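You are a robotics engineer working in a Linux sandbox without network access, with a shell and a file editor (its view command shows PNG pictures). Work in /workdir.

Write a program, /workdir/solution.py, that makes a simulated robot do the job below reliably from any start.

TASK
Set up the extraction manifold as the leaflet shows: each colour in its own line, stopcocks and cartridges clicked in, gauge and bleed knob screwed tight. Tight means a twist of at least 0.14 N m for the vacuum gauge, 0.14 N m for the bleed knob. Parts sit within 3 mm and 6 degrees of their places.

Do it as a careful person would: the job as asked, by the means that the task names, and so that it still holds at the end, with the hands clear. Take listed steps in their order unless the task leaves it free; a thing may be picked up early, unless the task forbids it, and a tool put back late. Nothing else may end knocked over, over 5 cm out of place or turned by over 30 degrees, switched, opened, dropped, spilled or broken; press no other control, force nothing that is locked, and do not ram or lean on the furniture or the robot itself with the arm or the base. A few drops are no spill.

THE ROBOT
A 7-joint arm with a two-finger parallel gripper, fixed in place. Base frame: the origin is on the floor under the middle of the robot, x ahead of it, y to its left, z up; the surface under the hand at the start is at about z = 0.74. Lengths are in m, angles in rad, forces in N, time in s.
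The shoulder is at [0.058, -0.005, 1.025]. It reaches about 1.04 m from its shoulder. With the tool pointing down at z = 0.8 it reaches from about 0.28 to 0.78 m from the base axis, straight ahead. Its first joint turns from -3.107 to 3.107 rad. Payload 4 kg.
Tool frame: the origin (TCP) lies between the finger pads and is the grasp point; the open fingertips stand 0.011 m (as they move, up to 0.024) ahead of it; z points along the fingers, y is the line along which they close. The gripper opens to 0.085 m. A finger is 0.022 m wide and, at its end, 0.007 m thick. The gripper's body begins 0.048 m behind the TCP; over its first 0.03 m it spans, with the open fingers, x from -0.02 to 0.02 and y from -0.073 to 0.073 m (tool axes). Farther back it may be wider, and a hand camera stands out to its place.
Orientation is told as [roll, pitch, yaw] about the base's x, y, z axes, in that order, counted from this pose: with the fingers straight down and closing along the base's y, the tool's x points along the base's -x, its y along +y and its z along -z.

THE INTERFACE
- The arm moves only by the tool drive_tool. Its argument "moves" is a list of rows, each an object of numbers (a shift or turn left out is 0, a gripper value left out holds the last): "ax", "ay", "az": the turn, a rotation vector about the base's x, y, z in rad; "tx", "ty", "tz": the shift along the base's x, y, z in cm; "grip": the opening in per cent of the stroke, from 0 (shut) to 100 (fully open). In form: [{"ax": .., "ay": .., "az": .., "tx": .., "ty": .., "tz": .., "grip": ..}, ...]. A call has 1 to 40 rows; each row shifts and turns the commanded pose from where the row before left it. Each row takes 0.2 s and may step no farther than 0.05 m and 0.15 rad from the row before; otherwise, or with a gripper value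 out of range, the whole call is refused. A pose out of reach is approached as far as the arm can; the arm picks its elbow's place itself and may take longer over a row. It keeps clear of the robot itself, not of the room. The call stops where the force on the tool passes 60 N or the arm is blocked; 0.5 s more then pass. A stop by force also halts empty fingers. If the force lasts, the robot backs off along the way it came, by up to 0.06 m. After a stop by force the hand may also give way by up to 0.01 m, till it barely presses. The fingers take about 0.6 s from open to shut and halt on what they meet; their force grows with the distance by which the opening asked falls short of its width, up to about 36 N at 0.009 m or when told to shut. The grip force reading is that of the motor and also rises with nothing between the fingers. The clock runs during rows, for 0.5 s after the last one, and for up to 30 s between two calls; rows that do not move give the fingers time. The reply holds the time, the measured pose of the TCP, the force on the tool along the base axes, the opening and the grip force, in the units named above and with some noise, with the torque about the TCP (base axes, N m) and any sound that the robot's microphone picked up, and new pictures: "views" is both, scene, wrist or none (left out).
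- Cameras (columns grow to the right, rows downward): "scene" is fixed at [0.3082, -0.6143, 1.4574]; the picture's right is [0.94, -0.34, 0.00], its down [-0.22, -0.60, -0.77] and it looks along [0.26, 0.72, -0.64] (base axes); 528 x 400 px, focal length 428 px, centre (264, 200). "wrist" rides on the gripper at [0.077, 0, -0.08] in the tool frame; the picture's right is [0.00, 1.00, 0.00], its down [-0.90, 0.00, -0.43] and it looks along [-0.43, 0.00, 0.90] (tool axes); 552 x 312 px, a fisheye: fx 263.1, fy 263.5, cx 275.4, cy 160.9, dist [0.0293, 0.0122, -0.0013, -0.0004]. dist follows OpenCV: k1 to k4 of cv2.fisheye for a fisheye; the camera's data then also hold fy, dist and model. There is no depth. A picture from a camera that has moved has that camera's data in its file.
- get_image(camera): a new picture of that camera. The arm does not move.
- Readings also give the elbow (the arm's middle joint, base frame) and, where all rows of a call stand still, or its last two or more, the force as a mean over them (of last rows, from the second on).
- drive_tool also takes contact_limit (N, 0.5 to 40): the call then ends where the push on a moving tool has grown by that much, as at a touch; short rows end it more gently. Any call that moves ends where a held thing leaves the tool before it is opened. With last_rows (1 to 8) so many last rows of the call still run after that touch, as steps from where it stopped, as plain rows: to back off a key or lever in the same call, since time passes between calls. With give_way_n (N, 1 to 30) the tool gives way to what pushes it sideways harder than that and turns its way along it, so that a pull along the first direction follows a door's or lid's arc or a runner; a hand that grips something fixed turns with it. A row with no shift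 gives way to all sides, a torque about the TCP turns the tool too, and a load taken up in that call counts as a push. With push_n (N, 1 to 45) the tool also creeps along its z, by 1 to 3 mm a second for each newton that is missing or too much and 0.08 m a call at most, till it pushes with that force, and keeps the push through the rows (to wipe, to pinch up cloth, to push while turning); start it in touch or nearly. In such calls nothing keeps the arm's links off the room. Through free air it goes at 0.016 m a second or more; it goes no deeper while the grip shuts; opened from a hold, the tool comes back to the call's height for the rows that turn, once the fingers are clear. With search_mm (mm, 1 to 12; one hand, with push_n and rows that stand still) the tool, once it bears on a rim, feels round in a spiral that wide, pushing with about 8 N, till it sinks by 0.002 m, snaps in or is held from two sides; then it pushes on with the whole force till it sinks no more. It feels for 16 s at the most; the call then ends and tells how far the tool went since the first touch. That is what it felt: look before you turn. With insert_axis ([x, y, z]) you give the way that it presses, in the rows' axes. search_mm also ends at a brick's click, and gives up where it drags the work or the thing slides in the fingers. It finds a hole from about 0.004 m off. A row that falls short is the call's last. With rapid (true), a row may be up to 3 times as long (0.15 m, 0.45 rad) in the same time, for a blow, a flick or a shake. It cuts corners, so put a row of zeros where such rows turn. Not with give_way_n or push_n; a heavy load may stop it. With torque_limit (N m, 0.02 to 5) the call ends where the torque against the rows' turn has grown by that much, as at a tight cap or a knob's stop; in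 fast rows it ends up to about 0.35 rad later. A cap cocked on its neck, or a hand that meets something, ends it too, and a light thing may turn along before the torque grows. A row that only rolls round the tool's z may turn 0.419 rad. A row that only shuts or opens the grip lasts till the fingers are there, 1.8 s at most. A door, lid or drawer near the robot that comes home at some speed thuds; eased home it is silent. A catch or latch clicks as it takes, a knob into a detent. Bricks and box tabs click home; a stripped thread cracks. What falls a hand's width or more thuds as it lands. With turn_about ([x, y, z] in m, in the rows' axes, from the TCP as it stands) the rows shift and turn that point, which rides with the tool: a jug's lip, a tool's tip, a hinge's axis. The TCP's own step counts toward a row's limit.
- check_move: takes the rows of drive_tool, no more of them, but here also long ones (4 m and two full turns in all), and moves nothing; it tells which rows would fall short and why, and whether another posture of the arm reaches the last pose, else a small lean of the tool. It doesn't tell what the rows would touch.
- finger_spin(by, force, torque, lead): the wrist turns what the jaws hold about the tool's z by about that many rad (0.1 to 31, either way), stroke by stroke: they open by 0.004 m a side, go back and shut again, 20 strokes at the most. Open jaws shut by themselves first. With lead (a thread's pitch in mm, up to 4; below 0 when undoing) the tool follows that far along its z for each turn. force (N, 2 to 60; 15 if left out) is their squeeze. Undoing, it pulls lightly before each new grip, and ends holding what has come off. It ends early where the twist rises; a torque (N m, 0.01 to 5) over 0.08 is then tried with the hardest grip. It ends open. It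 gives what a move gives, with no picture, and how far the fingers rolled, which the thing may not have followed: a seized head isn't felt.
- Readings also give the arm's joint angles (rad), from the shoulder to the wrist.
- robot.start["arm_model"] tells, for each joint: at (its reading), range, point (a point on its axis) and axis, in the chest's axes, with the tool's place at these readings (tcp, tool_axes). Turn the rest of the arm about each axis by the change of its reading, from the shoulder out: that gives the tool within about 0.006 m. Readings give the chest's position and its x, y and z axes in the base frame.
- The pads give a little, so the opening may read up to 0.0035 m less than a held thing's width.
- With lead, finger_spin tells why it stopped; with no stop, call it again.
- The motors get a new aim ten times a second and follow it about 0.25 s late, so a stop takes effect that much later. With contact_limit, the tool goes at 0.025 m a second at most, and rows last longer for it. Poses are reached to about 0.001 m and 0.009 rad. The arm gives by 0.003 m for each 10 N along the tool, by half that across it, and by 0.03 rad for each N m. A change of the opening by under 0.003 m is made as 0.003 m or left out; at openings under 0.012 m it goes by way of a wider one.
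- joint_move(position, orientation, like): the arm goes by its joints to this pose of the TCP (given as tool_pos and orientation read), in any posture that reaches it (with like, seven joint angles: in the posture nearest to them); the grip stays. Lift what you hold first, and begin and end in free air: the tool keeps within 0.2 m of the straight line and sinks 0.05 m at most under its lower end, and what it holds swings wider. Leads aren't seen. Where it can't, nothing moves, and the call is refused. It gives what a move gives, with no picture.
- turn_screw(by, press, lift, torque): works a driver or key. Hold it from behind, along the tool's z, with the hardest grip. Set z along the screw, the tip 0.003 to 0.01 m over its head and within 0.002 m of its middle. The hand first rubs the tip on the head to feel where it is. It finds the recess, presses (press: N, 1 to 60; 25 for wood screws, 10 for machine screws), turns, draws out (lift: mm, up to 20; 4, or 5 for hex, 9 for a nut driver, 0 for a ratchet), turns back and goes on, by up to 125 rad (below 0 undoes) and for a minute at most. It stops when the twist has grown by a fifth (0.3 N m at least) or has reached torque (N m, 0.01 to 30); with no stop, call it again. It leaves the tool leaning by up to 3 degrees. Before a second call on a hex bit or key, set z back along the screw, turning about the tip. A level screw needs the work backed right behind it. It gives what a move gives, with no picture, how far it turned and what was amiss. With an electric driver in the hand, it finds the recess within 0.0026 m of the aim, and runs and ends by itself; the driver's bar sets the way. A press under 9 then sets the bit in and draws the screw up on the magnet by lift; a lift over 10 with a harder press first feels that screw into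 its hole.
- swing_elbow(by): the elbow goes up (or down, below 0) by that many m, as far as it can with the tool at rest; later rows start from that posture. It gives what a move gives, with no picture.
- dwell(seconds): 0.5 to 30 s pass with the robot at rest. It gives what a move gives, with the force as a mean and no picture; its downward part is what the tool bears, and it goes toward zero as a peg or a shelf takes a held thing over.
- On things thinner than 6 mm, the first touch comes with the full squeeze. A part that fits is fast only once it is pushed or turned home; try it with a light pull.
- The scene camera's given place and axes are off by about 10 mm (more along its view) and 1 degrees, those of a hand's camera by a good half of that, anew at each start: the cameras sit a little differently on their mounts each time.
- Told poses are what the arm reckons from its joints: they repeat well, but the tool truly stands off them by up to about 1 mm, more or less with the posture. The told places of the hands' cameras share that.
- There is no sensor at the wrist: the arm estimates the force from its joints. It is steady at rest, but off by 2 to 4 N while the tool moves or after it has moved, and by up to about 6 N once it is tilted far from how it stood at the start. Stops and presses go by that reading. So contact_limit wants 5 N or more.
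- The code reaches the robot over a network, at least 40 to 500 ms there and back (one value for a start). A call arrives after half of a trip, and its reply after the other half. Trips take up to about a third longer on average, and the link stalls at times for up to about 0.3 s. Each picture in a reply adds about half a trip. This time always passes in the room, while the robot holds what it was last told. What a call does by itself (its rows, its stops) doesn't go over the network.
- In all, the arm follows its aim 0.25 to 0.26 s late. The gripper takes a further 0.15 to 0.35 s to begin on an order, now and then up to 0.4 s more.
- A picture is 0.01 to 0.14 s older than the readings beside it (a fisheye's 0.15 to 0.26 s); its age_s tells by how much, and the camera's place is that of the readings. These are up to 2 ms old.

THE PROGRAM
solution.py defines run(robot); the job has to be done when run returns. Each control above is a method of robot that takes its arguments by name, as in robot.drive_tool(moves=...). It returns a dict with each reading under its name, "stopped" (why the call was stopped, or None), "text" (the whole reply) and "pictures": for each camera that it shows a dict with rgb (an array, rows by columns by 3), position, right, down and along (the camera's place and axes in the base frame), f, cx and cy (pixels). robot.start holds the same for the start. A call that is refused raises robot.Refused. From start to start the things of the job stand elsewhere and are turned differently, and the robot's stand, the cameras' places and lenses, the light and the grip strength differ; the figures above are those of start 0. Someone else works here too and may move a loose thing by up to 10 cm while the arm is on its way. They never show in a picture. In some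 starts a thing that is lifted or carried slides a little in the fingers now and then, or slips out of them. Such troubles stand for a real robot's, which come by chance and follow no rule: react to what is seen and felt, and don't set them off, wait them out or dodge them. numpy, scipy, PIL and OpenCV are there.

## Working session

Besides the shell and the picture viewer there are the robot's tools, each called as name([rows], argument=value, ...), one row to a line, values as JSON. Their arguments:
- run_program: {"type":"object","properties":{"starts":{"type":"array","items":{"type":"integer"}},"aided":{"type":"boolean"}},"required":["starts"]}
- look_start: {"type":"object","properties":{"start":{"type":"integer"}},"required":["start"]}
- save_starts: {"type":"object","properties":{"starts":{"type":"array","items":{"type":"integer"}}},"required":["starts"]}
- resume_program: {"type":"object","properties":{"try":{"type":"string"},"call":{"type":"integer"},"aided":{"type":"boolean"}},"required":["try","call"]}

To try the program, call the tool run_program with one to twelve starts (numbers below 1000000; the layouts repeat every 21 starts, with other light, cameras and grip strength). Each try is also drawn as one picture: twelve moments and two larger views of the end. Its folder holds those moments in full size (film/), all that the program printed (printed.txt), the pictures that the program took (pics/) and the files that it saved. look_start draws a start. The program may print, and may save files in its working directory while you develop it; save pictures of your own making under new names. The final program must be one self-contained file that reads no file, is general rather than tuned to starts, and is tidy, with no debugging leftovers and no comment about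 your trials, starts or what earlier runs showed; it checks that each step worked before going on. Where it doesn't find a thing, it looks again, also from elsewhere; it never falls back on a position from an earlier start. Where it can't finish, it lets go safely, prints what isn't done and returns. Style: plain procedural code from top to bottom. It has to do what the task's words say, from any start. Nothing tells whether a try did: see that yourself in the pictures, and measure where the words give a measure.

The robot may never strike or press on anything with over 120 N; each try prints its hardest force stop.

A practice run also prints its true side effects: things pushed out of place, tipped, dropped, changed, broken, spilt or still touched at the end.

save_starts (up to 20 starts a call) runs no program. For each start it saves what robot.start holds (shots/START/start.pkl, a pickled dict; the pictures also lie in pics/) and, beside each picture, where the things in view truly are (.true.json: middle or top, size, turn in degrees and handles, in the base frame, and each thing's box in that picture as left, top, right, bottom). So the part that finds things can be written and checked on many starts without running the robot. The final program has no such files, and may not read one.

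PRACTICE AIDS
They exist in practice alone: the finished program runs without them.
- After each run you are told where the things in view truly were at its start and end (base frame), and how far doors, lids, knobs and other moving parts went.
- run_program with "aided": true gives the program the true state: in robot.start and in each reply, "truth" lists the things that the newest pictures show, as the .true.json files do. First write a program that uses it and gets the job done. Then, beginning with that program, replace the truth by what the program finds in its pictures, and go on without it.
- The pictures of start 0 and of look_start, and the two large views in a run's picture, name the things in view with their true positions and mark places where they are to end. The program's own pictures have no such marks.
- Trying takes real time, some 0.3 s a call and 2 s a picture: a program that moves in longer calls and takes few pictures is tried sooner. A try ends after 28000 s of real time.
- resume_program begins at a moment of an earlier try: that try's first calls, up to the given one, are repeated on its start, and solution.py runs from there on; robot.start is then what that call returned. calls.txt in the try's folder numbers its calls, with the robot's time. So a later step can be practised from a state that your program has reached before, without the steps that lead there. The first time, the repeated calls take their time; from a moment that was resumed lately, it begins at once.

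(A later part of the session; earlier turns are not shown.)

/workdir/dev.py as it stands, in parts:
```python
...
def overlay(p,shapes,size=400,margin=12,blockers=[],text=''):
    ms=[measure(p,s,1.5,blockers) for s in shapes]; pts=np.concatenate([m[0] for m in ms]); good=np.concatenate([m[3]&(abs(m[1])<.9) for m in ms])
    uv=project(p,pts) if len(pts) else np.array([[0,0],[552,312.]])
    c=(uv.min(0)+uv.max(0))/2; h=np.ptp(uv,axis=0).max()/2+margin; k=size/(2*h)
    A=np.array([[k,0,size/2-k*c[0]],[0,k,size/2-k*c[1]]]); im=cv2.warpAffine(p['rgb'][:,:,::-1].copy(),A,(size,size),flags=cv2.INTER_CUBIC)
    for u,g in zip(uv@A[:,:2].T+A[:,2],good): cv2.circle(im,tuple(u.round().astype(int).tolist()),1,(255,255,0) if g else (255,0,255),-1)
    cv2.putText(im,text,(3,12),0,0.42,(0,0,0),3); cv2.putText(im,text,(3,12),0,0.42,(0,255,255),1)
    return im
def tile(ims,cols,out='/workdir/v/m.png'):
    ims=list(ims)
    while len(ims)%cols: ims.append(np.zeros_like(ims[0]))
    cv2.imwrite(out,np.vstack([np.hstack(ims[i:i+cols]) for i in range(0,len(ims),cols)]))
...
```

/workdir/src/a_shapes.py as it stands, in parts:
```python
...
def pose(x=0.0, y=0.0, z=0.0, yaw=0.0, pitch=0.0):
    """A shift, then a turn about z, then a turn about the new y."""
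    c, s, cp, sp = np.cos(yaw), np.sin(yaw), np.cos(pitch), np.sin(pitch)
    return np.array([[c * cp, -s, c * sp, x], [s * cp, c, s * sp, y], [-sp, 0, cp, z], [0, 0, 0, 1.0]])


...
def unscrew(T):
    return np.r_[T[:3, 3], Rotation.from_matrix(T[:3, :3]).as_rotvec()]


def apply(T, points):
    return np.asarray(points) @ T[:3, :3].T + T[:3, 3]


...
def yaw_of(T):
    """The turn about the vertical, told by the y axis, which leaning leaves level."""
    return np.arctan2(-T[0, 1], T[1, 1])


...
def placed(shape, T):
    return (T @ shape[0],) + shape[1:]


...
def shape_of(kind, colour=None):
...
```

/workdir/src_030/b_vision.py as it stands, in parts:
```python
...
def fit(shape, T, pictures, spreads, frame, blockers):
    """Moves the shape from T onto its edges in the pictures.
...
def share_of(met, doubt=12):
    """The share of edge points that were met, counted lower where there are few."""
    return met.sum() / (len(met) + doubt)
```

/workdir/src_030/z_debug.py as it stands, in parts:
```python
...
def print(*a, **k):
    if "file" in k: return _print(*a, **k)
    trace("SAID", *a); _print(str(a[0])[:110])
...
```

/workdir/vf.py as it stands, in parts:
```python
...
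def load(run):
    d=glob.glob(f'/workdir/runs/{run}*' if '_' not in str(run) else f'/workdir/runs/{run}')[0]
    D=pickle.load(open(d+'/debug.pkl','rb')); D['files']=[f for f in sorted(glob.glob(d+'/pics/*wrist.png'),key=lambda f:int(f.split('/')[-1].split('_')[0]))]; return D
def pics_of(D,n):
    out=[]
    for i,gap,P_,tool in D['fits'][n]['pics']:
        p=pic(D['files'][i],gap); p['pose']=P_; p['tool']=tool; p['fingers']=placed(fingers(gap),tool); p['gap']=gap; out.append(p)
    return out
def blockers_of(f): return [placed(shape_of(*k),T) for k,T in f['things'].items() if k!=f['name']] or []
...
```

```bash
cd /workdir && cat src/b_vision.py src/c_search.py
```

```text
# ---------------------------------------------------------------- pictures

def develop(raw, tool, gap):
    """A hand camera's picture as layers (each colour, any colour, lightness) with its pose."""
    rgb = raw["rgb"].astype(np.float32) / 255
    sample = rgb[10:200:3, 40:-40:3].reshape(-1, 3)
    sample = sample[(sample.min(1) > 0.15) & (sample.max(1) < 0.95)]
    gain = np.ones(3, np.float32)
    for tolerance in (0.3, 0.12, 0.06):
        shown = sample * gain
        grey = sample[np.ptp(shown, axis=1) < tolerance * shown.max(1)]
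        if len(grey) > 50:
            gain = np.median(grey.max(1)[:, None] / grey, axis=0)
    rgb = cv2.GaussianBlur(np.minimum(rgb * gain, 1), (0, 0), 0.6)
    hue, saturation, value = cv2.split(cv2.cvtColor(rgb, cv2.COLOR_RGB2HSV))
    layers = [saturation * value * np.clip(2 - 2 * abs((hue - middle + 180) % 360 - 180) / width, 0, 1)
              for middle, width in HUES]
    u, _, vt = np.linalg.svd(np.array([raw["right"], raw["down"], raw["along"]], float).T)
    told = pose(*raw["position"])
    told[:3, :3] = u @ vt
    return {"layers": np.array(layers + [saturation * value, rgb.mean(2)], np.float32), "told": told, "pose": told, "tool": tool,
            "fingers": placed(fingers(gap), tool), "dist": raw["dist"],
            "focal": np.array([raw["f"], raw["fy"]]), "centre": np.array([raw["cx"], raw["cy"]])}


def project(picture, points):
    q = apply(inverse(picture["pose"]), points)
    radius = np.hypot(q[..., 0], q[..., 1]) + 1e-9
    angle = np.arctan2(radius, q[..., 2])
    a2, (k1, k2, k3, k4) = np.minimum(angle * angle, 2), picture["dist"]
    bent = angle * (1 + a2 * (k1 + a2 * (k2 + a2 * (k3 + a2 * k4))))
    return picture["centre"] + picture["focal"] * q[..., :2] * (bent / radius)[..., None]


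def framed(picture, pixels, border=4):
    height, width = picture["layers"].shape[1:]
    u, v = pixels[..., 0], pixels[..., 1]
    return ((u > border) & (u < width - border) & (v > border) & (v < height - border)
            & (np.hypot(u - width / 2, v - height / 2) < 0.52 * width))


def in_front(shape, eye, points):
    """The opaque pieces that might hide some of the points, and the first piece in any case."""
    middle = points.mean(0)
    way, offsets = middle - eye, shape[0][:, :3, 3] - eye
    aside = offsets - np.clip(offsets @ way / (way @ way), 0, 1)[:, None] * way
    near = np.linalg.norm(aside, axis=1) < np.linalg.norm(shape[1], axis=1) + np.linalg.norm(points - middle, axis=1).max()
    near[0] = True
    return picked(shape, near & (shape[3] != GLASS))


def measure(picture, shape, reach, blockers):
    """Looks for the shape's edges within reach (pixels).

    Gives their points, their offsets in pixels, the offsets' change with the points, and
    whether an edge was found.
    """
    eye = picture["pose"][:3, 3]
    points, across, looks = edges(shape, eye)
    if not len(points):
        return points, np.zeros(0), points, np.zeros(0, bool)
    pixels = project(picture, points)
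    normal = project(picture, points + across) - pixels
    length = np.linalg.norm(normal, axis=1)[:, None]
    normal /= length
    free = framed(picture, pixels)
    blockers = in_front(joined([picture["fingers"]] + blockers), eye, points)
    for side in (-1.5, 1.5):
        free &= cast(blockers, eye, points + side * across / length)[1] > 1
    points, looks, pixels, normal = points[free], looks[free], pixels[free], normal[free]
    if not len(points):
        return points, np.zeros(0), points, np.zeros(0, bool)
    steps, each = np.arange(-reach - 2.5, reach + 2.51, 0.5), np.arange(len(points))
    where = (pixels[:, None] + steps[:, None] * normal[:, None]).astype(np.float32)
    profiles = np.array([cv2.remap(layer, where, None, cv2.INTER_LINEAR, borderMode=cv2.BORDER_REPLICATE)
                         for layer in picture["layers"]])
    own, light, steps = profiles[np.minimum(looks, DARK), each], profiles[DARK], steps[4:-4]
    drop, darkening = own[:, 3:-5] - own[:, 5:-3], light[:, 3:-5] - light[:, 5:-3]
    purity = np.maximum(own - 0.01, 0) / (light + 0.1)
    shaded = -0.6 * darkening * np.clip((purity[:, :-8] - purity[:, 8:]) / 0.06, 0, 1)
    drop[looks < BRASS] = np.maximum(drop, shaded)[looks < BRASS]
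    drop[looks == DARK] *= -1
    drop[looks == PALE] = np.maximum(drop, -0.25 * drop)[looks == PALE]
    drop[looks == BRASS] = np.maximum(drop, np.maximum(0.6 * darkening, -0.3 * darkening))[looks == BRASS]
    peaks = (drop[:, 1:-1] >= drop[:, :-2]) & (drop[:, 1:-1] >= drop[:, 2:])
    best = (peaks * drop[:, 1:-1] / (1 + (steps[1:-1] / reach) ** 2)).argmax(1) + 1
    before, peak, after = (drop[each, best + k] for k in (-1, 0, 1))
    offsets = steps[best] + 0.25 * np.clip((after - before) / (2 * peak - before - after + 1e-6), -1, 1)
    found = peaks[each, best - 1] & (peak > 0.025)
    slopes = np.stack([((project(picture, points + 1e-4 * axis) - pixels) * normal).sum(1) / 1e-4
                       for axis in np.eye(3)], 1)
    return points, offsets, slopes, found


def equations(sighting, frame, reach):
    """Weighted rows that tell the sighting's offsets from a small screw in the frame, and the weights."""
    points, offsets, slopes, found = sighting
    slopes = slopes @ frame[:3, :3]
    rows = np.c_[slopes, np.cross(apply(inverse(frame), points), slopes)]
    weight = found * np.sqrt(min(1, 40 / max(found.sum(), 1))) / max(0.4, reach / 4)
    return rows * weight[:, None], offsets * weight, weight


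def solve(rows, offsets, spreads, so_far):
    """The step that explains most of the offsets, keeping the sum of steps within its spreads."""
    trust, step = np.ones(len(offsets)), np.zeros(len(spreads))
    scale = 1.5 * np.median(abs(offsets[offsets != 0])) if offsets.any() else 1
    for shrink in (1, 0.8, 0.6, 0.5):
        trust = 1 / (1 + ((offsets - rows @ step) / max(scale * shrink * 2, 0.3)) ** 2)
        scaled = rows * spreads
        step = spreads * np.linalg.solve(scaled.T @ (scaled * trust[:, None]) + np.eye(len(spreads)),
                                         scaled.T @ (trust * offsets) - so_far / np.maximum(spreads, 1e-9))
    return step


def fit(shape, T, pictures, spreads, frame, blockers):
    """Moves the shape from T onto its edges in the pictures.

    The spreads tell how far it may shift along and turn about the axes of the frame. Besides, all
    edges may show a little too far out or in, and each of several pictures may be a little off.
    Gives the pose and, for each edge point, whether it was met.
    """
    spreads = np.r_[spreads, 0.3, [0.0006 * (len(pictures) > 1)] * 3 * len(pictures)]
    total, start = np.zeros(len(spreads)), inverse(frame) @ T
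    pixel = min(apart(picture["pose"], frame) / picture["focal"][0] for picture in pictures)
    for reach in np.clip(np.round(np.array([0.007, 0.005, 0.003, 0.0015, 0]) / pixel), 1.5, 12):
        parts = []
        for i, picture in enumerate(pictures):
            own = slice(7 + 3 * i, 10 + 3 * i)
            here = frame @ pose(*total[own])
            sighting = measure(picture, placed(shape, here @ screw(total[:6]) @ start), reach, blockers)
            by_thing, offsets, weights = equations(sighting, here @ pose(*total[:3]), reach)
            rows = np.zeros((len(offsets), len(total)))
            rows[:, :6], rows[:, 6], rows[:, own] = by_thing, weights, by_thing[:, :3]
            parts.append((rows, offsets, sighting[3] & (abs(sighting[1]) < 0.9)))
        rows, offsets, met = joined(parts)
        if len(offsets) < 8:
            return T, np.zeros(0, bool)
        total[6] = 0
        total = total + solve(rows, offsets, spreads, total)
    return frame @ screw(total[:6]) @ start, met


def share_of(met, doubt=12):
    """The share of edge points that were met, counted lower where there are few."""
    return met.sum() / (len(met) + doubt)


# ---------------------------------------------------------------- searching

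CELL = 0.0025


def worth(picture, blockers):
    """How much each pixel counts: nothing on the fingers and blockers, little near them."""
    height, width = picture["layers"].shape[1:]
    mask = framed(picture, np.stack(np.meshgrid(np.arange(width), np.arange(height)), -1)).astype(np.uint8)
    for shape in [picture["fingers"]] + blockers:
        for piece in zip(*picked(shape, shape[3] != GLASS)):
            pixels = project(picture, surface(*piece[:3], max(piece[1].max() / 2, 0.005)))
            if framed(picture, pixels).any():
                cv2.fillConvexPoly(mask, cv2.convexHull(pixels.round().astype(np.int32)), 0)
    return np.clip((cv2.distanceTransform(mask, cv2.DIST_L2, 3) - 2) / 4, 0, 1)


def plan_of(pictures, low, high, blockers=()):
    """Readies the pictures to be seen from above, over the area from low to high."""
    xs, ys = (a + CELL * np.arange(4 * np.ceil((b - a) / CELL / 4)) for a, b in zip(low, high))
    return {"grid": np.stack(np.meshgrid(xs, ys, indexing="ij"), -1),
            "views": [(picture, worth(picture, list(blockers))) for picture in pictures]}


def slices(plan, level, layer):
    """Each picture's layer on the plan's cells at a height, with where it is valid and its weight."""
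    size = plan["grid"].shape[1::-1]
    rough = cv2.resize(plan["grid"], None, fx=0.25, fy=0.25, interpolation=cv2.INTER_AREA)
    rough = np.dstack([rough, np.full(rough.shape[:2], level)])
    for picture, valid in plan["views"]:
        pixels = cv2.resize(project(picture, rough).astype(np.float32), size)
        valid = cv2.remap(valid, pixels, None, cv2.INTER_LINEAR)
        near = cv2.resize(np.linalg.norm(rough - picture["pose"][:3, 3], axis=2).astype(np.float32) ** -4, size)
        yield cv2.remap(picture["layers"][layer], pixels, None, cv2.INTER_LINEAR), valid, valid * near


def evidence(plan, level, look, radius):
    """Up to 1 for each cell: whether a spot of this look and radius shows there, at that height."""
    if (level, look, radius) not in plan:
        total, weights = 0, 5.0
        for values, valid, weight in slices(plan, level, min(look, DARK)):
            both = np.dstack([values * valid, valid + 1e-4])
            inner = cv2.GaussianBlur(both, (0, 0), 0.55 * radius / CELL)
            outer = cv2.blur(both, (2 * round(2.2 * radius / CELL) + 1,) * 2)
            rise = (inner[..., 0] / inner[..., 1] - outer[..., 0] / outer[..., 1]) * (-1 if look == DARK else 1)
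            total, weights = total + weight * rise / (abs(rise) + 0.05), weights + weight
        plan[level, look, radius] = np.tanh(2 * total / weights)
    return plan[level, look, radius]


def spots(shape):
    """The shape as spots seen from above: on coloured and pale pieces, and inside bright and dark rims.

    Each has a place, a look, a radius and a weight.
    """
    coloured, pale = [], []
    for frame, half, _, look in zip(*picked(shape, (shape[3] <= TINTED) | (shape[3] == PALE))):
        extent = abs(frame[:3, :3]) @ half
        long = extent[:2].argmax()
        radius, count = extent[1 - long], max(1, round(extent[long] / extent[1 - long] / 1.5))
        for step in ((np.arange(count) + 0.5) / count * 2 - 1) * extent[long]:
            if 0.0015 < radius < 0.02:
                spot = frame[:3, 3] + step * np.eye(3)[long], min(look, BRIGHT), max(radius, 0.003)
                (pale if look == PALE else coloured).append(spot)
    points, across, looks = edges(shape, (TABLE + 0.8) * UP)
    radius = max(0.003, np.ptp(points, axis=0).max() / 40)
    inside = points - 0.4 * radius * across / np.linalg.norm(across, axis=1)[:, None]
    rims = [(point, look, radius) for point, look in zip(inside, looks) if look in (DARK, BRIGHT)]
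    groups = (coloured, 2), (pale, min(len(pale) / 3, 1)), (rims[::len(rims) // 24 + 1], min(len(rims) / 12, 1.5))
    return [spot + (weight / len(group),) for group, weight in groups for spot in group]


def guesses(plan, shape, rests):
    """The poses, with scores, in which the shape's spots agree best with the plan."""
    found = []
    for rest, turns in rests:
        marks = spots(placed(shape, rest))
        for yaw in turns:
            score = 0
            for point, look, radius, weight in marks:
                shown = evidence(plan, round(point[2] / 0.004) * 0.004, look, round(radius, 3))
                x, y, _ = apply(pose(yaw=yaw), point) / CELL
                shown = cv2.warpAffine(shown, np.float32([[1, 0, -y], [0, 1, -x]]), shown.shape[::-1])
                score = score + shown * float(weight / sum(mark[3] for mark in marks))
            for _ in range(max(4, 16 // len(turns))):
                i, j = np.unravel_index(score.argmax(), score.shape)
                found.append((float(score[i, j]), plan["grid"][i, j], pose(*plan["grid"][i, j], yaw=yaw) @ rest))
                cv2.circle(score, (int(j), int(i)), 8, -1, -1)
    kept = []
    for score, place, T in sorted(found, key=lambda guess: -guess[0]):
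        rivals = [other for _, there, other in kept if np.linalg.norm(place - there) < 0.015]
        unlike = all(np.trace(other[:3, :3].T @ T[:3, :3]) < 2.5 or abs(other[2, 3] - T[2, 3]) > 0.005 for other in rivals)
        if len(kept) < 24 and len(rivals) < 4 and unlike and (not kept or score > kept[0][0] - 0.25):
            kept.append((score, place, T))
    return [(score, T) for score, _, T in kept]


def rests_of(kind, fallen, floor):
    """The ways in which a thing may rest on a floor, over the origin, each with the turns worth trying.

    A floor over the table may have holes for a part to stand in.
    """
    def turns(count):
        return np.arange(count) * 2 * np.pi / count

    def lying(height, roll=0.0, pitch=np.pi / 2):
        return pose(z=floor + height, pitch=pitch) @ pose(z=-HEIGHT[kind] / 2, yaw=roll), turns(16)

    spins, holed = turns(8 if kind == "stopcock" else 1), int(floor > TABLE)
    upright, upturned = (pose(z=floor), spins), (pose(z=floor + HEIGHT.get(kind, 0), pitch=np.pi), spins)
    if kind == "stopcock":
        return ([lying(0.007, roll) for roll in (0.33, -0.6, -1.57, -2.54, -3.47)]
                + [(pose(z=floor - 0.0055), spins)] * holed + [upturned] * fallen)
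    if kind == "cup":
        return [upright, lying(0.0142), lying(0.0142, pitch=1.134)] + [(pose(z=floor - 0.012), spins)] * holed + [upturned] * fallen
    if kind == "gauge":
        return [upright] + [lying(0.0199), lying(0.0166, pitch=0.888), upturned] * fallen
    if kind == "bleed knob":
        return [upright] + [lying(0.0135), lying(0.0128, pitch=1.317), upturned] * fallen
    if kind in ROWS:
        return [lying(0.008)]
    return [(pose(z=floor), np.linspace(-0.1, 0.1, 7) if kind in ("leaflet", "apparatus") else turns(120))]


def stands(T):
    return T[2, 2] > 0.9


def lies(T):
    return abs(T[2, 2]) <= 0.9


def heading_of(T):
    """Where a lying thing's top points, or how another is turned."""
    return np.arctan2(T[1, 2], T[0, 2]) if lies(T) else yaw_of(T)


def middle_of(kind, T):
    return apply(T, [0, 0, HEIGHT.get(kind, 0.04) / 2])


def best_views(pictures, point, count):
    """The nearest pictures that show the point. Those from straight above come later, as tops glare there."""
    def drawback(picture):
        way = picture["pose"][:3, 3] - point
        return np.linalg.norm(way) * (1.3 if way[2] > 0.93 * np.linalg.norm(way) else 1)

    shown = [p for p in pictures if framed(p, project(p, point), 20)
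             and cast(p["fingers"], p["pose"][:3, 3], point[None])[1][0] > 1]
    return sorted(shown, key=drawback)[:count]


def settle(kind, shape, T, pictures, blockers):
    """Fits a thing that rests on something: it may shift, turn and roll, but hardly rise or tip."""
    turn = 0 if kind in HEIGHT and kind != "stopcock" else 0.3
    tip = 0.015 if kind in HEIGHT and stands(T) and T[2, 3] > TABLE + 0.002 else 0
    spreads = (0.01, 0.01, 0, turn, 0.01, 0.3) if lies(T) else (0.01, 0.01, tip / 50, tip, tip, turn)
    frame = pose(*middle_of(kind, T), heading_of(T))
    return fit(shape, T, pictures, spreads, frame, blockers)


def trails(picture, point, colour):
    """Whether the colour at a point runs on far from it, as from a plug along its cable."""
    layer, (u, v) = picture["layers"][colour], project(picture, point).astype(int)
    patches = cv2.connectedComponents((layer >= 0.3 * layer[v - 1:v + 2, u - 1:u + 2].mean()).astype(np.uint8))[1]
    length = np.ptp(np.argwhere(patches == patches[v, u]), axis=0).max() / picture["focal"][0]
    return length * np.linalg.norm(picture["pose"][:3, 3] - point) > 0.06


def likeliest(kind, shape, tried, pictures, blockers):
    """The best of some guesses after each was fitted, and the share of its edges that were met."""
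    best = (-1, None, 0)
    for score, T in tried:
        views = best_views(pictures, middle_of(kind, T), 3)
        if views:
            plug = kind == "stopcock" and lies(T) and np.mean(
                [trails(view, middle_of(kind, T), shape[3].min()) for view in views]) > 0.6
            T, met = settle(kind, shape, T, views, blockers)
            met &= not plug
            best = max(best, (score / 2 + share_of(met, 80), T, share_of(met)), key=lambda entry: entry[0])
    return best[1:]


def recognise(kind, shape, T, pictures, blockers, fallen, floor):
    """Fits a thing near T.

    One that lies is also tried end for end and in its other ways of lying, one that has fallen in all ways.
    """
    tried, (x, y, _) = [(0, T)], middle_of(kind, T)
    for rest, turns in rests_of(kind, fallen, floor):
        if fallen and kind in HEIGHT:
            tried += [(0, pose(x, y, yaw=turn) @ rest) for turn in turns]
        elif lies(T) and lies(rest):
            tried += [(0, pose(x, y, yaw=heading_of(T) + flip) @ rest) for flip in (0, np.pi)]
    return likeliest(kind, shape, tried, pictures, blockers)


def table_edge(pictures, low, high, axis, sense):
    """Where the grey table ends along an axis, if the pictures show that."""
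    plan = plan_of(pictures, low, high)
    tint, light, weight = (sum(values ** power * weight for values, _, weight in slices(plan, TABLE, layer)).sum(1 - axis)
                           for layer, power in ((TINTED, 1), (DARK, 1), (DARK, 0)))
    profile = (tint / (light + 1e-6))[::sense]
    rises = np.array([profile[i:i + 12].min() - np.median(profile[i - 12:i]) for i in range(12, len(profile) - 12)])
    rises[weight[::sense][24:] < 100] = 0
    places = (plan["grid"][:, 0, 0], plan["grid"][0, :, 1])[axis][::sense][12:-12]
    return places[rises.argmax()] if rises.max() > 0.14 else None


def calibrated(pictures, shape, T):
    """The hand camera's error on its mount, from pictures of one thing taken from several sides.

    Also gives the share of the thing's edges that were met.
    """
    spreads = np.r_[[0.008] * 3, [0.015] * 3, 0.02, 0.02, 0, 0, 0, 0.1, [0.0004] * 3 * len(pictures)]
    total = np.zeros(len(spreads))
    for reach in (20, 14, 9, 6, 4, 2.5, 1.5, 1.5):
        parts = []
        for i, picture in enumerate(pictures):
            picture["pose"], own = picture["told"] @ screw(total[:6]), slice(12 + 3 * i, 15 + 3 * i)
            here = pose(*total[own]) @ T @ screw(total[6:12])
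            sighting = measure(picture, placed(shape, here), reach, [])
            by_thing, offsets, _ = equations(sighting, here, reach)
            rows = np.zeros((len(offsets), len(total)))
            rows[:, :6], rows[:, 6:12] = -equations(sighting, picture["pose"], reach)[0], by_thing
            rows[:, own] = equations(sighting, pose(), reach)[0][:, :3]
            parts.append((rows, offsets, sighting[3] & (abs(sighting[1]) < 0.9)))
        rows, offsets, met = joined(parts)
        total = total + solve(rows, offsets, spreads, total)
    return screw(total[:6]), met.mean()
```

```bash
cd /workdir && cat ed.py lg.py exp.py t34.py t35.py plan.py vf.py; ls runs; ls
```

```text
def sub(f,a,b):
    f='/workdir/src/'+f+'.py'; s=open(f).read(); assert s.count(a)==1,(f,a,s.count(a)); open(f,'w').write(s.replace(a,b))
def cut(f,a,b,new):
    """replace from the text a up to (not including) the text b"""
    f='/workdir/src/'+f+'.py'; s=open(f).read(); i=s.index(a); j=s.index(b,i+1) if b else len(s); open(f,'w').write(s[:i]+new+s[j:])
# lg.py RUN : summary of the logs;  lg.py RUN_startS FROM TO : lines between calls
import sys,glob,re
def clean(l): return re.sub(r' \d+s cpu\d+\] +',' ',l.rstrip()).lstrip('[')[:170]
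if len(sys.argv)>2:
    for l in open(f'/workdir/runs/{sys.argv[1]}/log.txt'):
        m=re.match(r'\[(\d+) ',l)
        if m and int(sys.argv[2])<=int(m[1])<=int(sys.argv[3]) and (len(sys.argv)<5 or re.search(sys.argv[4],l)): print(clean(l))
    sys.exit()
for d in sorted(glob.glob(f'/workdir/runs/{sys.argv[1]}*')):
    print('==',d.split('/')[-1]); out=[]; L=open(d+'/log.txt').read().split('\n'); ref=0
    for l in L:
        m=re.search(r'(confirm|recheck|hold|sits|seek) #\d+ (\D+?)\d? (\d\.\d\d)',l)
        if 'REFUSED' in l: ref+=1
        elif re.search(r'TROUBLE|STOP|CRASH|SAID|ROUTE|thud|crack|slide',l) or l.strip() and not l.startswith('['): out.append(clean(l))
        elif m and float(m[3])<.36 and m[2]!='apparatus': out.append(clean(l))
        elif re.search(r'grip .*True',l): out.append(clean(l))
        elif 'seat ' in l and (abs(float(re.search(r'left (\S+)',l)[1]))>2.5 and 'cartridge' not in l or 'free' in l): out.append(clean(l))
        elif m and m[1]=='hold' and max(abs(float(v)) for v in re.search(r' d (\S+)',l)[1].split(','))>2.5: out.append(clean(l))
    print('\n'.join(out[:14]+(['... %d more'%(len(out)-14)]+out[-1:] if len(out)>14 else []))); print('refused',ref,L[-2])
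# exp.py RUN_startS SNAPCALL file.py : dev library + that snapshot + an experiment's run body (or, with no file, the job from that step on)
import sys,glob,pickle,base64,subprocess
subprocess.run(['python3','build.py'])
D=pickle.load(open(f'/workdir/runs/{sys.argv[1]}/debug.pkl','rb'))
if len(sys.argv)<3: print({c:pickle.loads(s)[0][0] for c,s in D['snaps'].items()}); sys.exit()
import zlib
s=open('solution.py').read()+f"\nimport zlib\nSNAP={base64.b64encode(zlib.compress(D['snaps'][int(sys.argv[2])]))!r}\n"
s+='''
def _run(robot):
    steps,s=pickle.loads(zlib.decompress(base64.b64decode(SNAP))); state.update(fallen=set(),missed=collections.Counter(),litter=np.zeros((0,2))); state.update(s,robot=robot); note(robot.start); DBG["calls"]=%d
    experiment(steps)
'''%int(sys.argv[2])
s+=open(sys.argv[3]).read()
open('solution.py','w').write(s); compile(s,'s','exec')
from plan import *
C=[(0,0,220),(0,200,220),(0,160,0),(200,60,0),(30,150,200),(200,0,200),(40,40,40),(255,255,255),(200,200,200),(150,150,150),(190,200,150)]
ims=[]
for a in sys.argv[1:]:
    r,k=a.split(':'); snapshot(r,0); n=('stopcock',int(k))
    for j in range(int(k)): state['things'].pop(('stopcock',j))
    T=state['things'][n]; t0=time.time(); ch=choose_grip(n); dt=time.time()-t0
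    c=middle_of('stopcock',T); P=lambda p:(np.c_[-(p[:,1]-c[1]),-(p[:,0]-c[0])]*3000+140).round().astype(np.int32)
    im=np.full((280,280,3),235,np.uint8)
    for p in sorted([p for s in others() for p in zip(*s)],key=lambda p:p[0][2,3]): cv2.fillConvexPoly(im,cv2.convexHull(P(surface(*p[:3],.003 if p[1].max()<.03 else .05))),C[p[3]])
    if ch:
        w=grips('stopcock',T)[ch[0]]
        for p in list(zip(*placed(fingers(w.width+.011),w.tool)))[:2]: cv2.polylines(im,[cv2.convexHull(P(surface(*p[:3],.05)))],True,(0,0,0))
        cv2.putText(im,'%s %d cl %.1f %.1fs'%(a[4:],ch[0],1000*clearance(hand(round(w.width+.011,3)),w.tool,obstacles(n)),dt),(3,14),0,.5,(0,0,0))
    ims.append(im)
tile(ims,4)
import glob,re,sys
kind=sys.argv[1]
for d in sorted(sum([glob.glob(f'runs/{r}_*') for r in sys.argv[2:]],[])):
    txt=open(d+'/log.txt').read()
    for blk in re.split(r'\] STEP ',txt)[1:]:
        if blk.startswith(kind):
            g=re.findall(r"grip \(.*\) \((\d+), (\w+)\)",blk); h=re.findall(r'hold #\d+ \D+\d? (\S+) d (\S+)|hold \S+ (none)',blk); s=re.findall(r'left (\S+)',blk)
            if g and (int(g[0][0])>=24 or len(s)>1 or len(g)>1): print(d[5:],blk.split('\n')[0],[a+b[0] for a,b in g][:4],[a or c for a,b,c in h][:4],s[:5],'snap'*('snap' in blk))
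from dev import *
use('c_search','d_motion','e_things','f_job')
def trace(*a):
    if a[0]!='   trouble' or a[2]>.9: print(*[round(x,2) if isinstance(x,float) else x for x in a])
def snapshot(run,k=0):
    D=pickle.load(open(f'/workdir/runs/{run}/debug.pkl','rb')); c=sorted(D['snaps'])[k] if k<100 else k
    steps,s=pickle.loads(D['snaps'][c]); state.clear(); state.update(fallen=set(),missed=collections.Counter(),litter=np.zeros((0,2))); state.update(s); return steps
def px(p): p=np.asarray(p); return np.c_[(0.65-p[...,1])*450,(1.0-p[...,0])*450].round().astype(np.int32)
def draw(extra=(),text=''):
    im=np.full((380,560,3),235,np.uint8); C=[(0,0,220),(0,200,220),(0,160,0),(200,60,0),(30,150,200),(200,0,200),(40,40,40),(255,255,255),(200,200,200),(150,150,150),(190,200,150)]
    for r in (.4,.72,.745): cv2.circle(im,tuple(px([[0,0]])[0].tolist()),int(r*450),(180,180,255))
    ps=sorted([p for s in others() for p in zip(*s)],key=lambda p:p[0][2,3])
    for p in ps: cv2.fillConvexPoly(im,cv2.convexHull(px(surface(*p[:3],.02))),C[p[3]])
    for s,c in extra:
        for p in zip(*s): cv2.polylines(im,[cv2.convexHull(px(surface(*p[:3],.02)))],True,c)
    (a,b)=state['area']; cv2.rectangle(im,tuple(px([a])[0].tolist()),tuple(px([b])[0].tolist()),(0,0,0)); cv2.putText(im,text,(3,14),0,.5,(0,0,0)); return im
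if __name__=='__main__':
    ims=[]
    def take(name):
        way=grips(name[0],state["things"][name])[choose_grip(name)[0]]; state.update(hold=inverse(way.tool)@state["things"][name],origin=state["things"][name],gap=way.width,held=name)
    def put_down(T): state["things"][state["held"]]=T; state["held"]=None
    for r in sys.argv[1:]:
        snapshot(r); t0=time.time(); p=slide_path([])
        while p is None: print('none',time.time()-t0); make_way(); print(time.time()-t0); p=slide_path([])
        h,w=wall_grip(p); print(r,time.time()-t0,beyond_reach(p[0]),len(p),len(w),h[:3,3],h[:3,2])
        ims.append(draw([(placed(picked(shape_of('chamber'),[0,1,2,3,15]),T),(0,160,0)) for T in p[3::4]]+[(placed(shape_of('chamber'),p[-1]),(0,0,255))],r))
    tile(ims,2)
# vf.py RUN(_startS) fit numbers...   (n:k = k-th picture; options size=, margin=, cols=)
from dev import *
use('c_search','d_motion')
def load(run):
    d=glob.glob(f'/workdir/runs/{run}*' if '_' not in str(run) else f'/workdir/runs/{run}')[0]
    D=pickle.load(open(d+'/debug.pkl','rb')); D['files']=[f for f in sorted(glob.glob(d+'/pics/*wrist.png'),key=lambda f:int(f.split('/')[-1].split('_')[0]))]; return D
def pics_of(D,n):
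    out=[]
    for i,gap,P_,tool in D['fits'][n]['pics']:
        p=pic(D['files'][i],gap); p['pose']=P_; p['tool']=tool; p['fingers']=placed(fingers(gap),tool); p['gap']=gap; out.append(p)
    return out
def blockers_of(f): return [placed(shape_of(*k),T) for k,T in f['things'].items() if k!=f['name']] or []
if __name__=='__main__':
    o=dict(size=320,margin=14,cols=4); o.update({a.split('=')[0]:int(a.split('=')[1]) for a in sys.argv if '=' in a})
    D=load(sys.argv[1]); ims=[]
    for a in sys.argv[2:]:
        if '=' in a: continue
        n,k=(list(map(int,a.split(':')))+[0])[:2]; f=D['fits'][n]; p=pics_of(D,n)[k]
        ims.append(overlay(p,[placed(shape_of(*f['name']),f['T'])],o['size'],o['margin'],blockers_of(f),'%s %s %s %.2f'%(a,f['tag'],f['name'],f['share'])))
    tile(ims,min(o['cols'],len(ims)))
002_start1
003_start12
004_start12
005_start12
006_start12
007_start12
008_start12
009_start12
010_start12
011_start12
012_start12
013_start12
014_start12
015_start12
016_start0
016_start1
016_start10
016_start2
016_start3
016_start4
016_start5
016_start6
016_start7
016_start8
016_start9
017_start11
017_start12
017_start13
017_start14
017_start15
017_start16
017_start17
017_start18
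017_start19
018_start0
019_start12
020_start12
021_start12
022_start1
022_start12
022_start2
022_start4
023_start1
023_start2
023_start4
024_start1
024_start2
024_start4
025_start0
025_start18
025_start3
025_start6
026_start0
027_start0
027_start10
027_start17
027_start18
027_start19
027_start5
027_start6
027_start9
028_start6
029_start6
030_start10
030_start11
030_start13
030_start14
030_start15
030_start16
030_start17
030_start22
030_start5
030_start7
030_start8
030_start9
031_start11
032_start11
033_start11
034_start11
034_start12
034_start13
034_start14
034_start16
034_start17
034_start19
034_start2
034_start22
034_start3
034_start4
034_start8
035_start22
ba0.py
bench.py
build.py
cam.py
ch12.npy
crop.py
dev.py
e1.py
ed.py
ex.py
exp.py
lg.py
lib0.py
lib1.py
m1.py
m2.py
m3.py
m4.py
m5.py
meas.py
mont.py
mos.py
mount12.npy
par.sh
pics
plan.py
runs
seq.py
shots
solution.py
src
src_030
start0
sv.py
t1.py
t10.py
t11.py
t12.py
t13.py
t14.py
t15.py
t16.py
t17.py
t18.py
t19.py
t2.py
t20.py
t21.py
t22.py
t23.py
t24.py
t25.py
t26.py
t27.py
t28.py
t29.py
t3.py
t30.py
t31.py
t32.py
t33.py
t34.py
t35.py
t36.py
t4.py
t5.py
t6.py
t7.py
t8.py
t9.py
tune.py
v
vf.py
x1.py
x2.py
zoom.py
```

```bash
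cd /workdir && python3 lg.py 034_start22 751 830 | cut -c1-200; python3 t35.py cartridge 034 030 027
```

```text
751 STEP cartridge2
757 confirm #187 cartridge2 0.56 d 0.6,-0.1,0.1 r -0.1,-0.1,0.0 T:0.4,0.8,0.1
757 confirm #188 cartridge2 0.67 d -1.0,-0.7,0.1 r -0.6,0.7,0.0 T:-0.1,0.5,0.2
757 grip ('cartridge', 2) (65, False)
762 recheck #189 cartridge2 0.48 d -0.3,0.1,0.2 r 0.0,-0.0,-0.0 T:-0.5,0.6,0.4
766 grasp cartridge2 gap 0.0160 force 36.000 off [-0.24  0.19 -0.86]
770 recheck #190 lid 0.88 d 1.0,0.2,0.0 r -0.0,0.0,0.0 T:0.3,1.4,0.5 0.2deg
770 hold #191 cartridge2 0.27 d -1.6,0.4,2.2 r 0.1,-0.0,-0.0 T:none
772 recheck #192 lid 0.85 d 0.2,0.0,-0.0 r -0.0,-0.0,0.0 T:0.5,1.4,0.5 0.2deg
772 hold cartridge2 none
774 seat cartridge2 left 15.7 F [-2.6, 0.9, -2.7] touch
775 push [0.6335, 0.1695, 0.9722] [0.6, 2.1, 26.9] 0.015
776 hold #193 cartridge2 0.27 d -0.6,1.7,0.2 r -0.1,0.2,-0.0 T:none
779 recheck #194 lid 0.83 d 1.0,0.3,0.1 r -0.0,0.0,-0.2 T:0.6,0.8,-0.4 0.0deg
779 hold #195 cartridge2 0.29 d -1.7,1.7,7.9 r -0.0,-0.2,-0.0 T:none
781 seat cartridge2 left 16.5 F [-1.8, -0.4, -2.3] touch
782 push [0.6327, 0.1681, 0.9701] [-3.0, 0.6, -1.0] 0.015  stopped in row 20: the force on the tool changed by as much
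783 hold cartridge2 none
786 recheck #196 lid 0.82 d 0.0,0.1,0.1 r -0.0,-0.0,-0.1 T:0.6,0.8,0.6 -0.1deg
786 hold cartridge2 none
788 seat cartridge2 left -4.2 F [-2.2, -1.4, -3.8] touch
789 push [0.628, 0.1656, 0.939] [-12.5, -4.7, 20.7] 0.015
790 hold cartridge2 none
795 push [0.6262, 0.1672, 0.9666] [-1.4, 3.0, -2.1] 0.000
795 SAID The cartridge of the green line is pressed in, but no click was heard.
797 STEP cartridge3
802 confirm #197 cartridge3 0.69 d -0.8,-1.1,-0.0 r -0.8,0.2,0.0 T:none
802 confirm #198 cartridge3 0.69 d -0.3,-0.0,0.0 r -0.1,0.4,0.0 T:none
802 grip ('cartridge', 3) (39, False)
805 recheck #199 cartridge3 0.62 d 0.1,0.3,0.1 r -0.0,0.0,0.0 T:none
809 grasp cartridge3 gap 0.0160 force 35.700 off [-0.35 -0.66 -1.1 ]
813 recheck #200 lid 0.81 d -0.4,0.6,0.0 r 0.0,-0.0,-0.0 T:0.3,1.4,0.5 -0.1deg
813 hold #201 cartridge3 0.53 d 0.1,-0.1,0.2 r 0.1,-0.2,0.0 T:none
815 recheck #202 lid 0.81 d 0.1,-0.1,0.0 r -0.0,-0.0,-0.0 T:0.4,1.4,0.5 -0.2deg
815 hold #203 cartridge3 0.50 d 0.0,-0.2,0.3 r 0.1,-0.1,-0.0 T:none
817 seat cartridge3 left 6.7 F [-1.8, 0.8, -2.1] touch
818 HEARD ['heard: snap']
818 push [0.6314, 0.2075, 0.9615] [-6.9, -0.8, 26.0] 0.016
820 STEP cup0
826 confirm #204 cup0 0.61 d -0.7,0.5,0.0 r 0.0,0.0,0.0 T:1.1,0.3,0.0
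826 confirm #205 cup0 0.72 d -0.0,-0.3,0.0 r 0.0,0.0,0.0 T:1.1,0.1,0.0
826 grip ('cup', 0) (9, False)
829 recheck #206 cup0 0.73 d -0.0,0.0,0.1 r 0.0,0.0,-0.0 T:1.1,0.1,0.1
027_start0 cartridge2 ['42F'] ['0.50', '0.36'] ['7.1'] snap
027_start19 cartridge3 ['14F'] ['0.38', '0.55', '0.61', '0.27'] ['-0.7', '-1.2', '-0.3', '0.2'] snap
027_start6 cartridge1 ['39F'] ['0.46', '0.52'] ['7.2'] snap
027_start6 cartridge2 ['62F'] ['0.28', 'none'] ['10.1'] snap
027_start6 cartridge3 ['39F'] ['0.42', '0.47'] ['8.4'] snap
030_start10 cartridge1 ['39F'] ['0.59', '0.60'] ['6.0'] snap
030_start10 cartridge2 ['65F'] ['0.56', '0.56'] ['6.0'] snap
030_start10 cartridge3 ['39F'] ['0.62', '0.53'] ['7.0'] snap
030_start5 cartridge2 ['37F'] ['0.56', '0.58'] ['6.9'] snap
030_start5 cartridge3 ['38F'] ['0.42', '0.44'] ['6.7'] snap
030_start7 cartridge2 ['63F'] ['0.49', '0.48'] ['5.9'] snap
030_start7 cartridge3 ['39F'] ['0.51', '0.51'] ['5.3'] snap
030_start9 cartridge2 ['37F'] ['0.55', '0.57'] ['6.6'] snap
030_start9 cartridge3 ['38F'] ['0.62', '0.63'] ['5.8'] snap
034_start17 cartridge2 ['38F'] ['0.62', '0.64'] ['5.7'] snap
034_start2 cartridge2 ['60F'] ['0.48', '0.49'] ['6.8'] snap
034_start2 cartridge3 ['38F'] ['0.41', '0.49'] ['6.1'] snap
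034_start22 cartridge2 ['65F'] ['0.27', 'none', '0.27', '0.29'] ['15.7', '16.5', '-4.2'] 
034_start22 cartridge3 ['39F'] ['0.53', '0.50'] ['6.7'] snap
034_start3 cartridge1 ['38F'] ['0.60', '0.62'] ['5.5'] snap
034_start3 cartridge2 ['63F'] ['0.50', '0.56'] ['6.8'] snap
034_start3 cartridge3 ['39F'] ['0.40', '0.40'] ['5.2'] snap
034_start8 cartridge2 ['66F'] ['0.50', '0.48'] ['6.4'] snap
034_start8 cartridge3 ['38F'] ['0.60', '0.61'] ['5.8'] snap
```

```bash
cd /workdir && python3 lg.py 030_start10 0 2000 "hold.*cartridge2" ; python3 vf.py 034_start22 191 193 195 size=360 margin=30 cols=3
```

```text
660 hold #174 cartridge2 0.56 d 0.2,-0.1,-0.7 r 0.1,0.0,-0.0 T:none
662 hold #176 cartridge2 0.56 d -0.1,0.2,-0.8 r 0.2,0.1,-0.0 T:none
```

View /workdir/v/m.png

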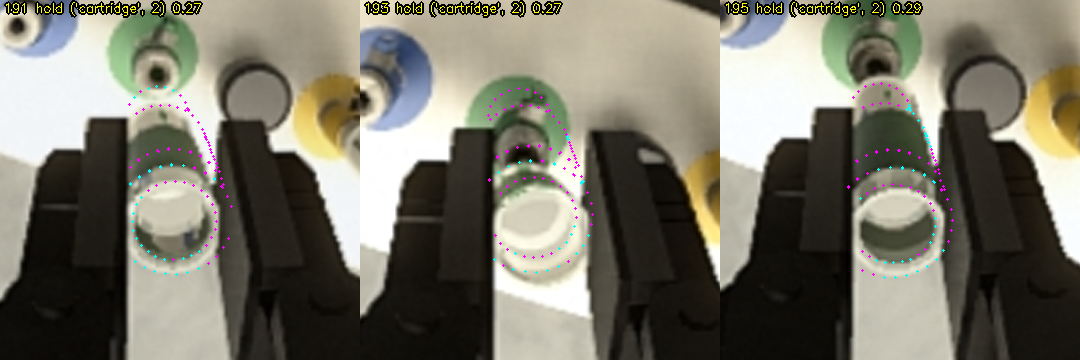

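```bash
cd /workdir && cat > t37.py <<'E'
from vf import *
D=load('034_start22'); ims=[]
for n in (191,195):
    f=D['fits'][n]; p=pics_of(D,n)[0]; ref=f['ref']; tool=p['tool']; name=f['name']
    frame=pose(*apply(tool,[0,0,.015]),yaw_of(tool)); res=[]
    for dz in np.arange(-.016,.0061,.002):
      for dx in np.arange(-.008,.0081,.002):
        for tp in (-.1,0,.1):
          T0=frame@pose(dx,0,dz,0,tp)@inverse(frame)@ref
          T,met=fit(shape_of(*name),T0,[p],(.001,.0006,.002,.003,.03,0),frame,blockers_of(f))
          res.append((share_of(met),unscrew(inverse(frame)@T@inverse(ref)@frame),T))
    res.sort(key=lambda r:-r[0])
    for r in res[:5]: print(n,round(r[0],2),(r[1][:3]*1000).round(1),np.degrees(r[1][3:]).round(1))
    ims.append(overlay(p,[placed(shape_of(*name),res[0][2])],360,30,blockers_of(f),str(n)))
    print('tool z in frame',frame[:3,:3].T@tool[:3,2])
tile(ims,2)
E
python3 t37.py
```

```text
191 0.55 [  8.5  -0.  -12.6] [ 0.1 -0.9 -0. ]
191 0.55 [  8.6  -0.  -12.8] [ 0.1 -0.9 -0. ]
191 0.55 [  8.7  -0.  -13.2] [ 0.1 -0.7 -0. ]
191 0.55 [  8.6  -0.  -12.9] [ 0.1 -0.8 -0. ]
191 0.54 [  8.7  -0.  -13.2] [ 0.1 -0.7 -0. ]
tool z in frame [-0.3041 -0.0009 -0.9526]
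195 0.68 [ 9.1 -0.3 -9.4] [-0.1  6.  -0. ]
195 0.68 [ 9.2 -0.3 -9.5] [-0.1  6.  -0. ]
195 0.66 [ 8.8 -0.4 -8.4] [-0.1  5.7 -0. ]
195 0.65 [ 8.8 -0.4 -8.7] [-0.1  6.4 -0. ]
195 0.65 [ 8.8 -0.4 -8.8] [-0.2  6.4 -0. ]
tool z in frame [-0.2869  0.0037 -0.9579]
```

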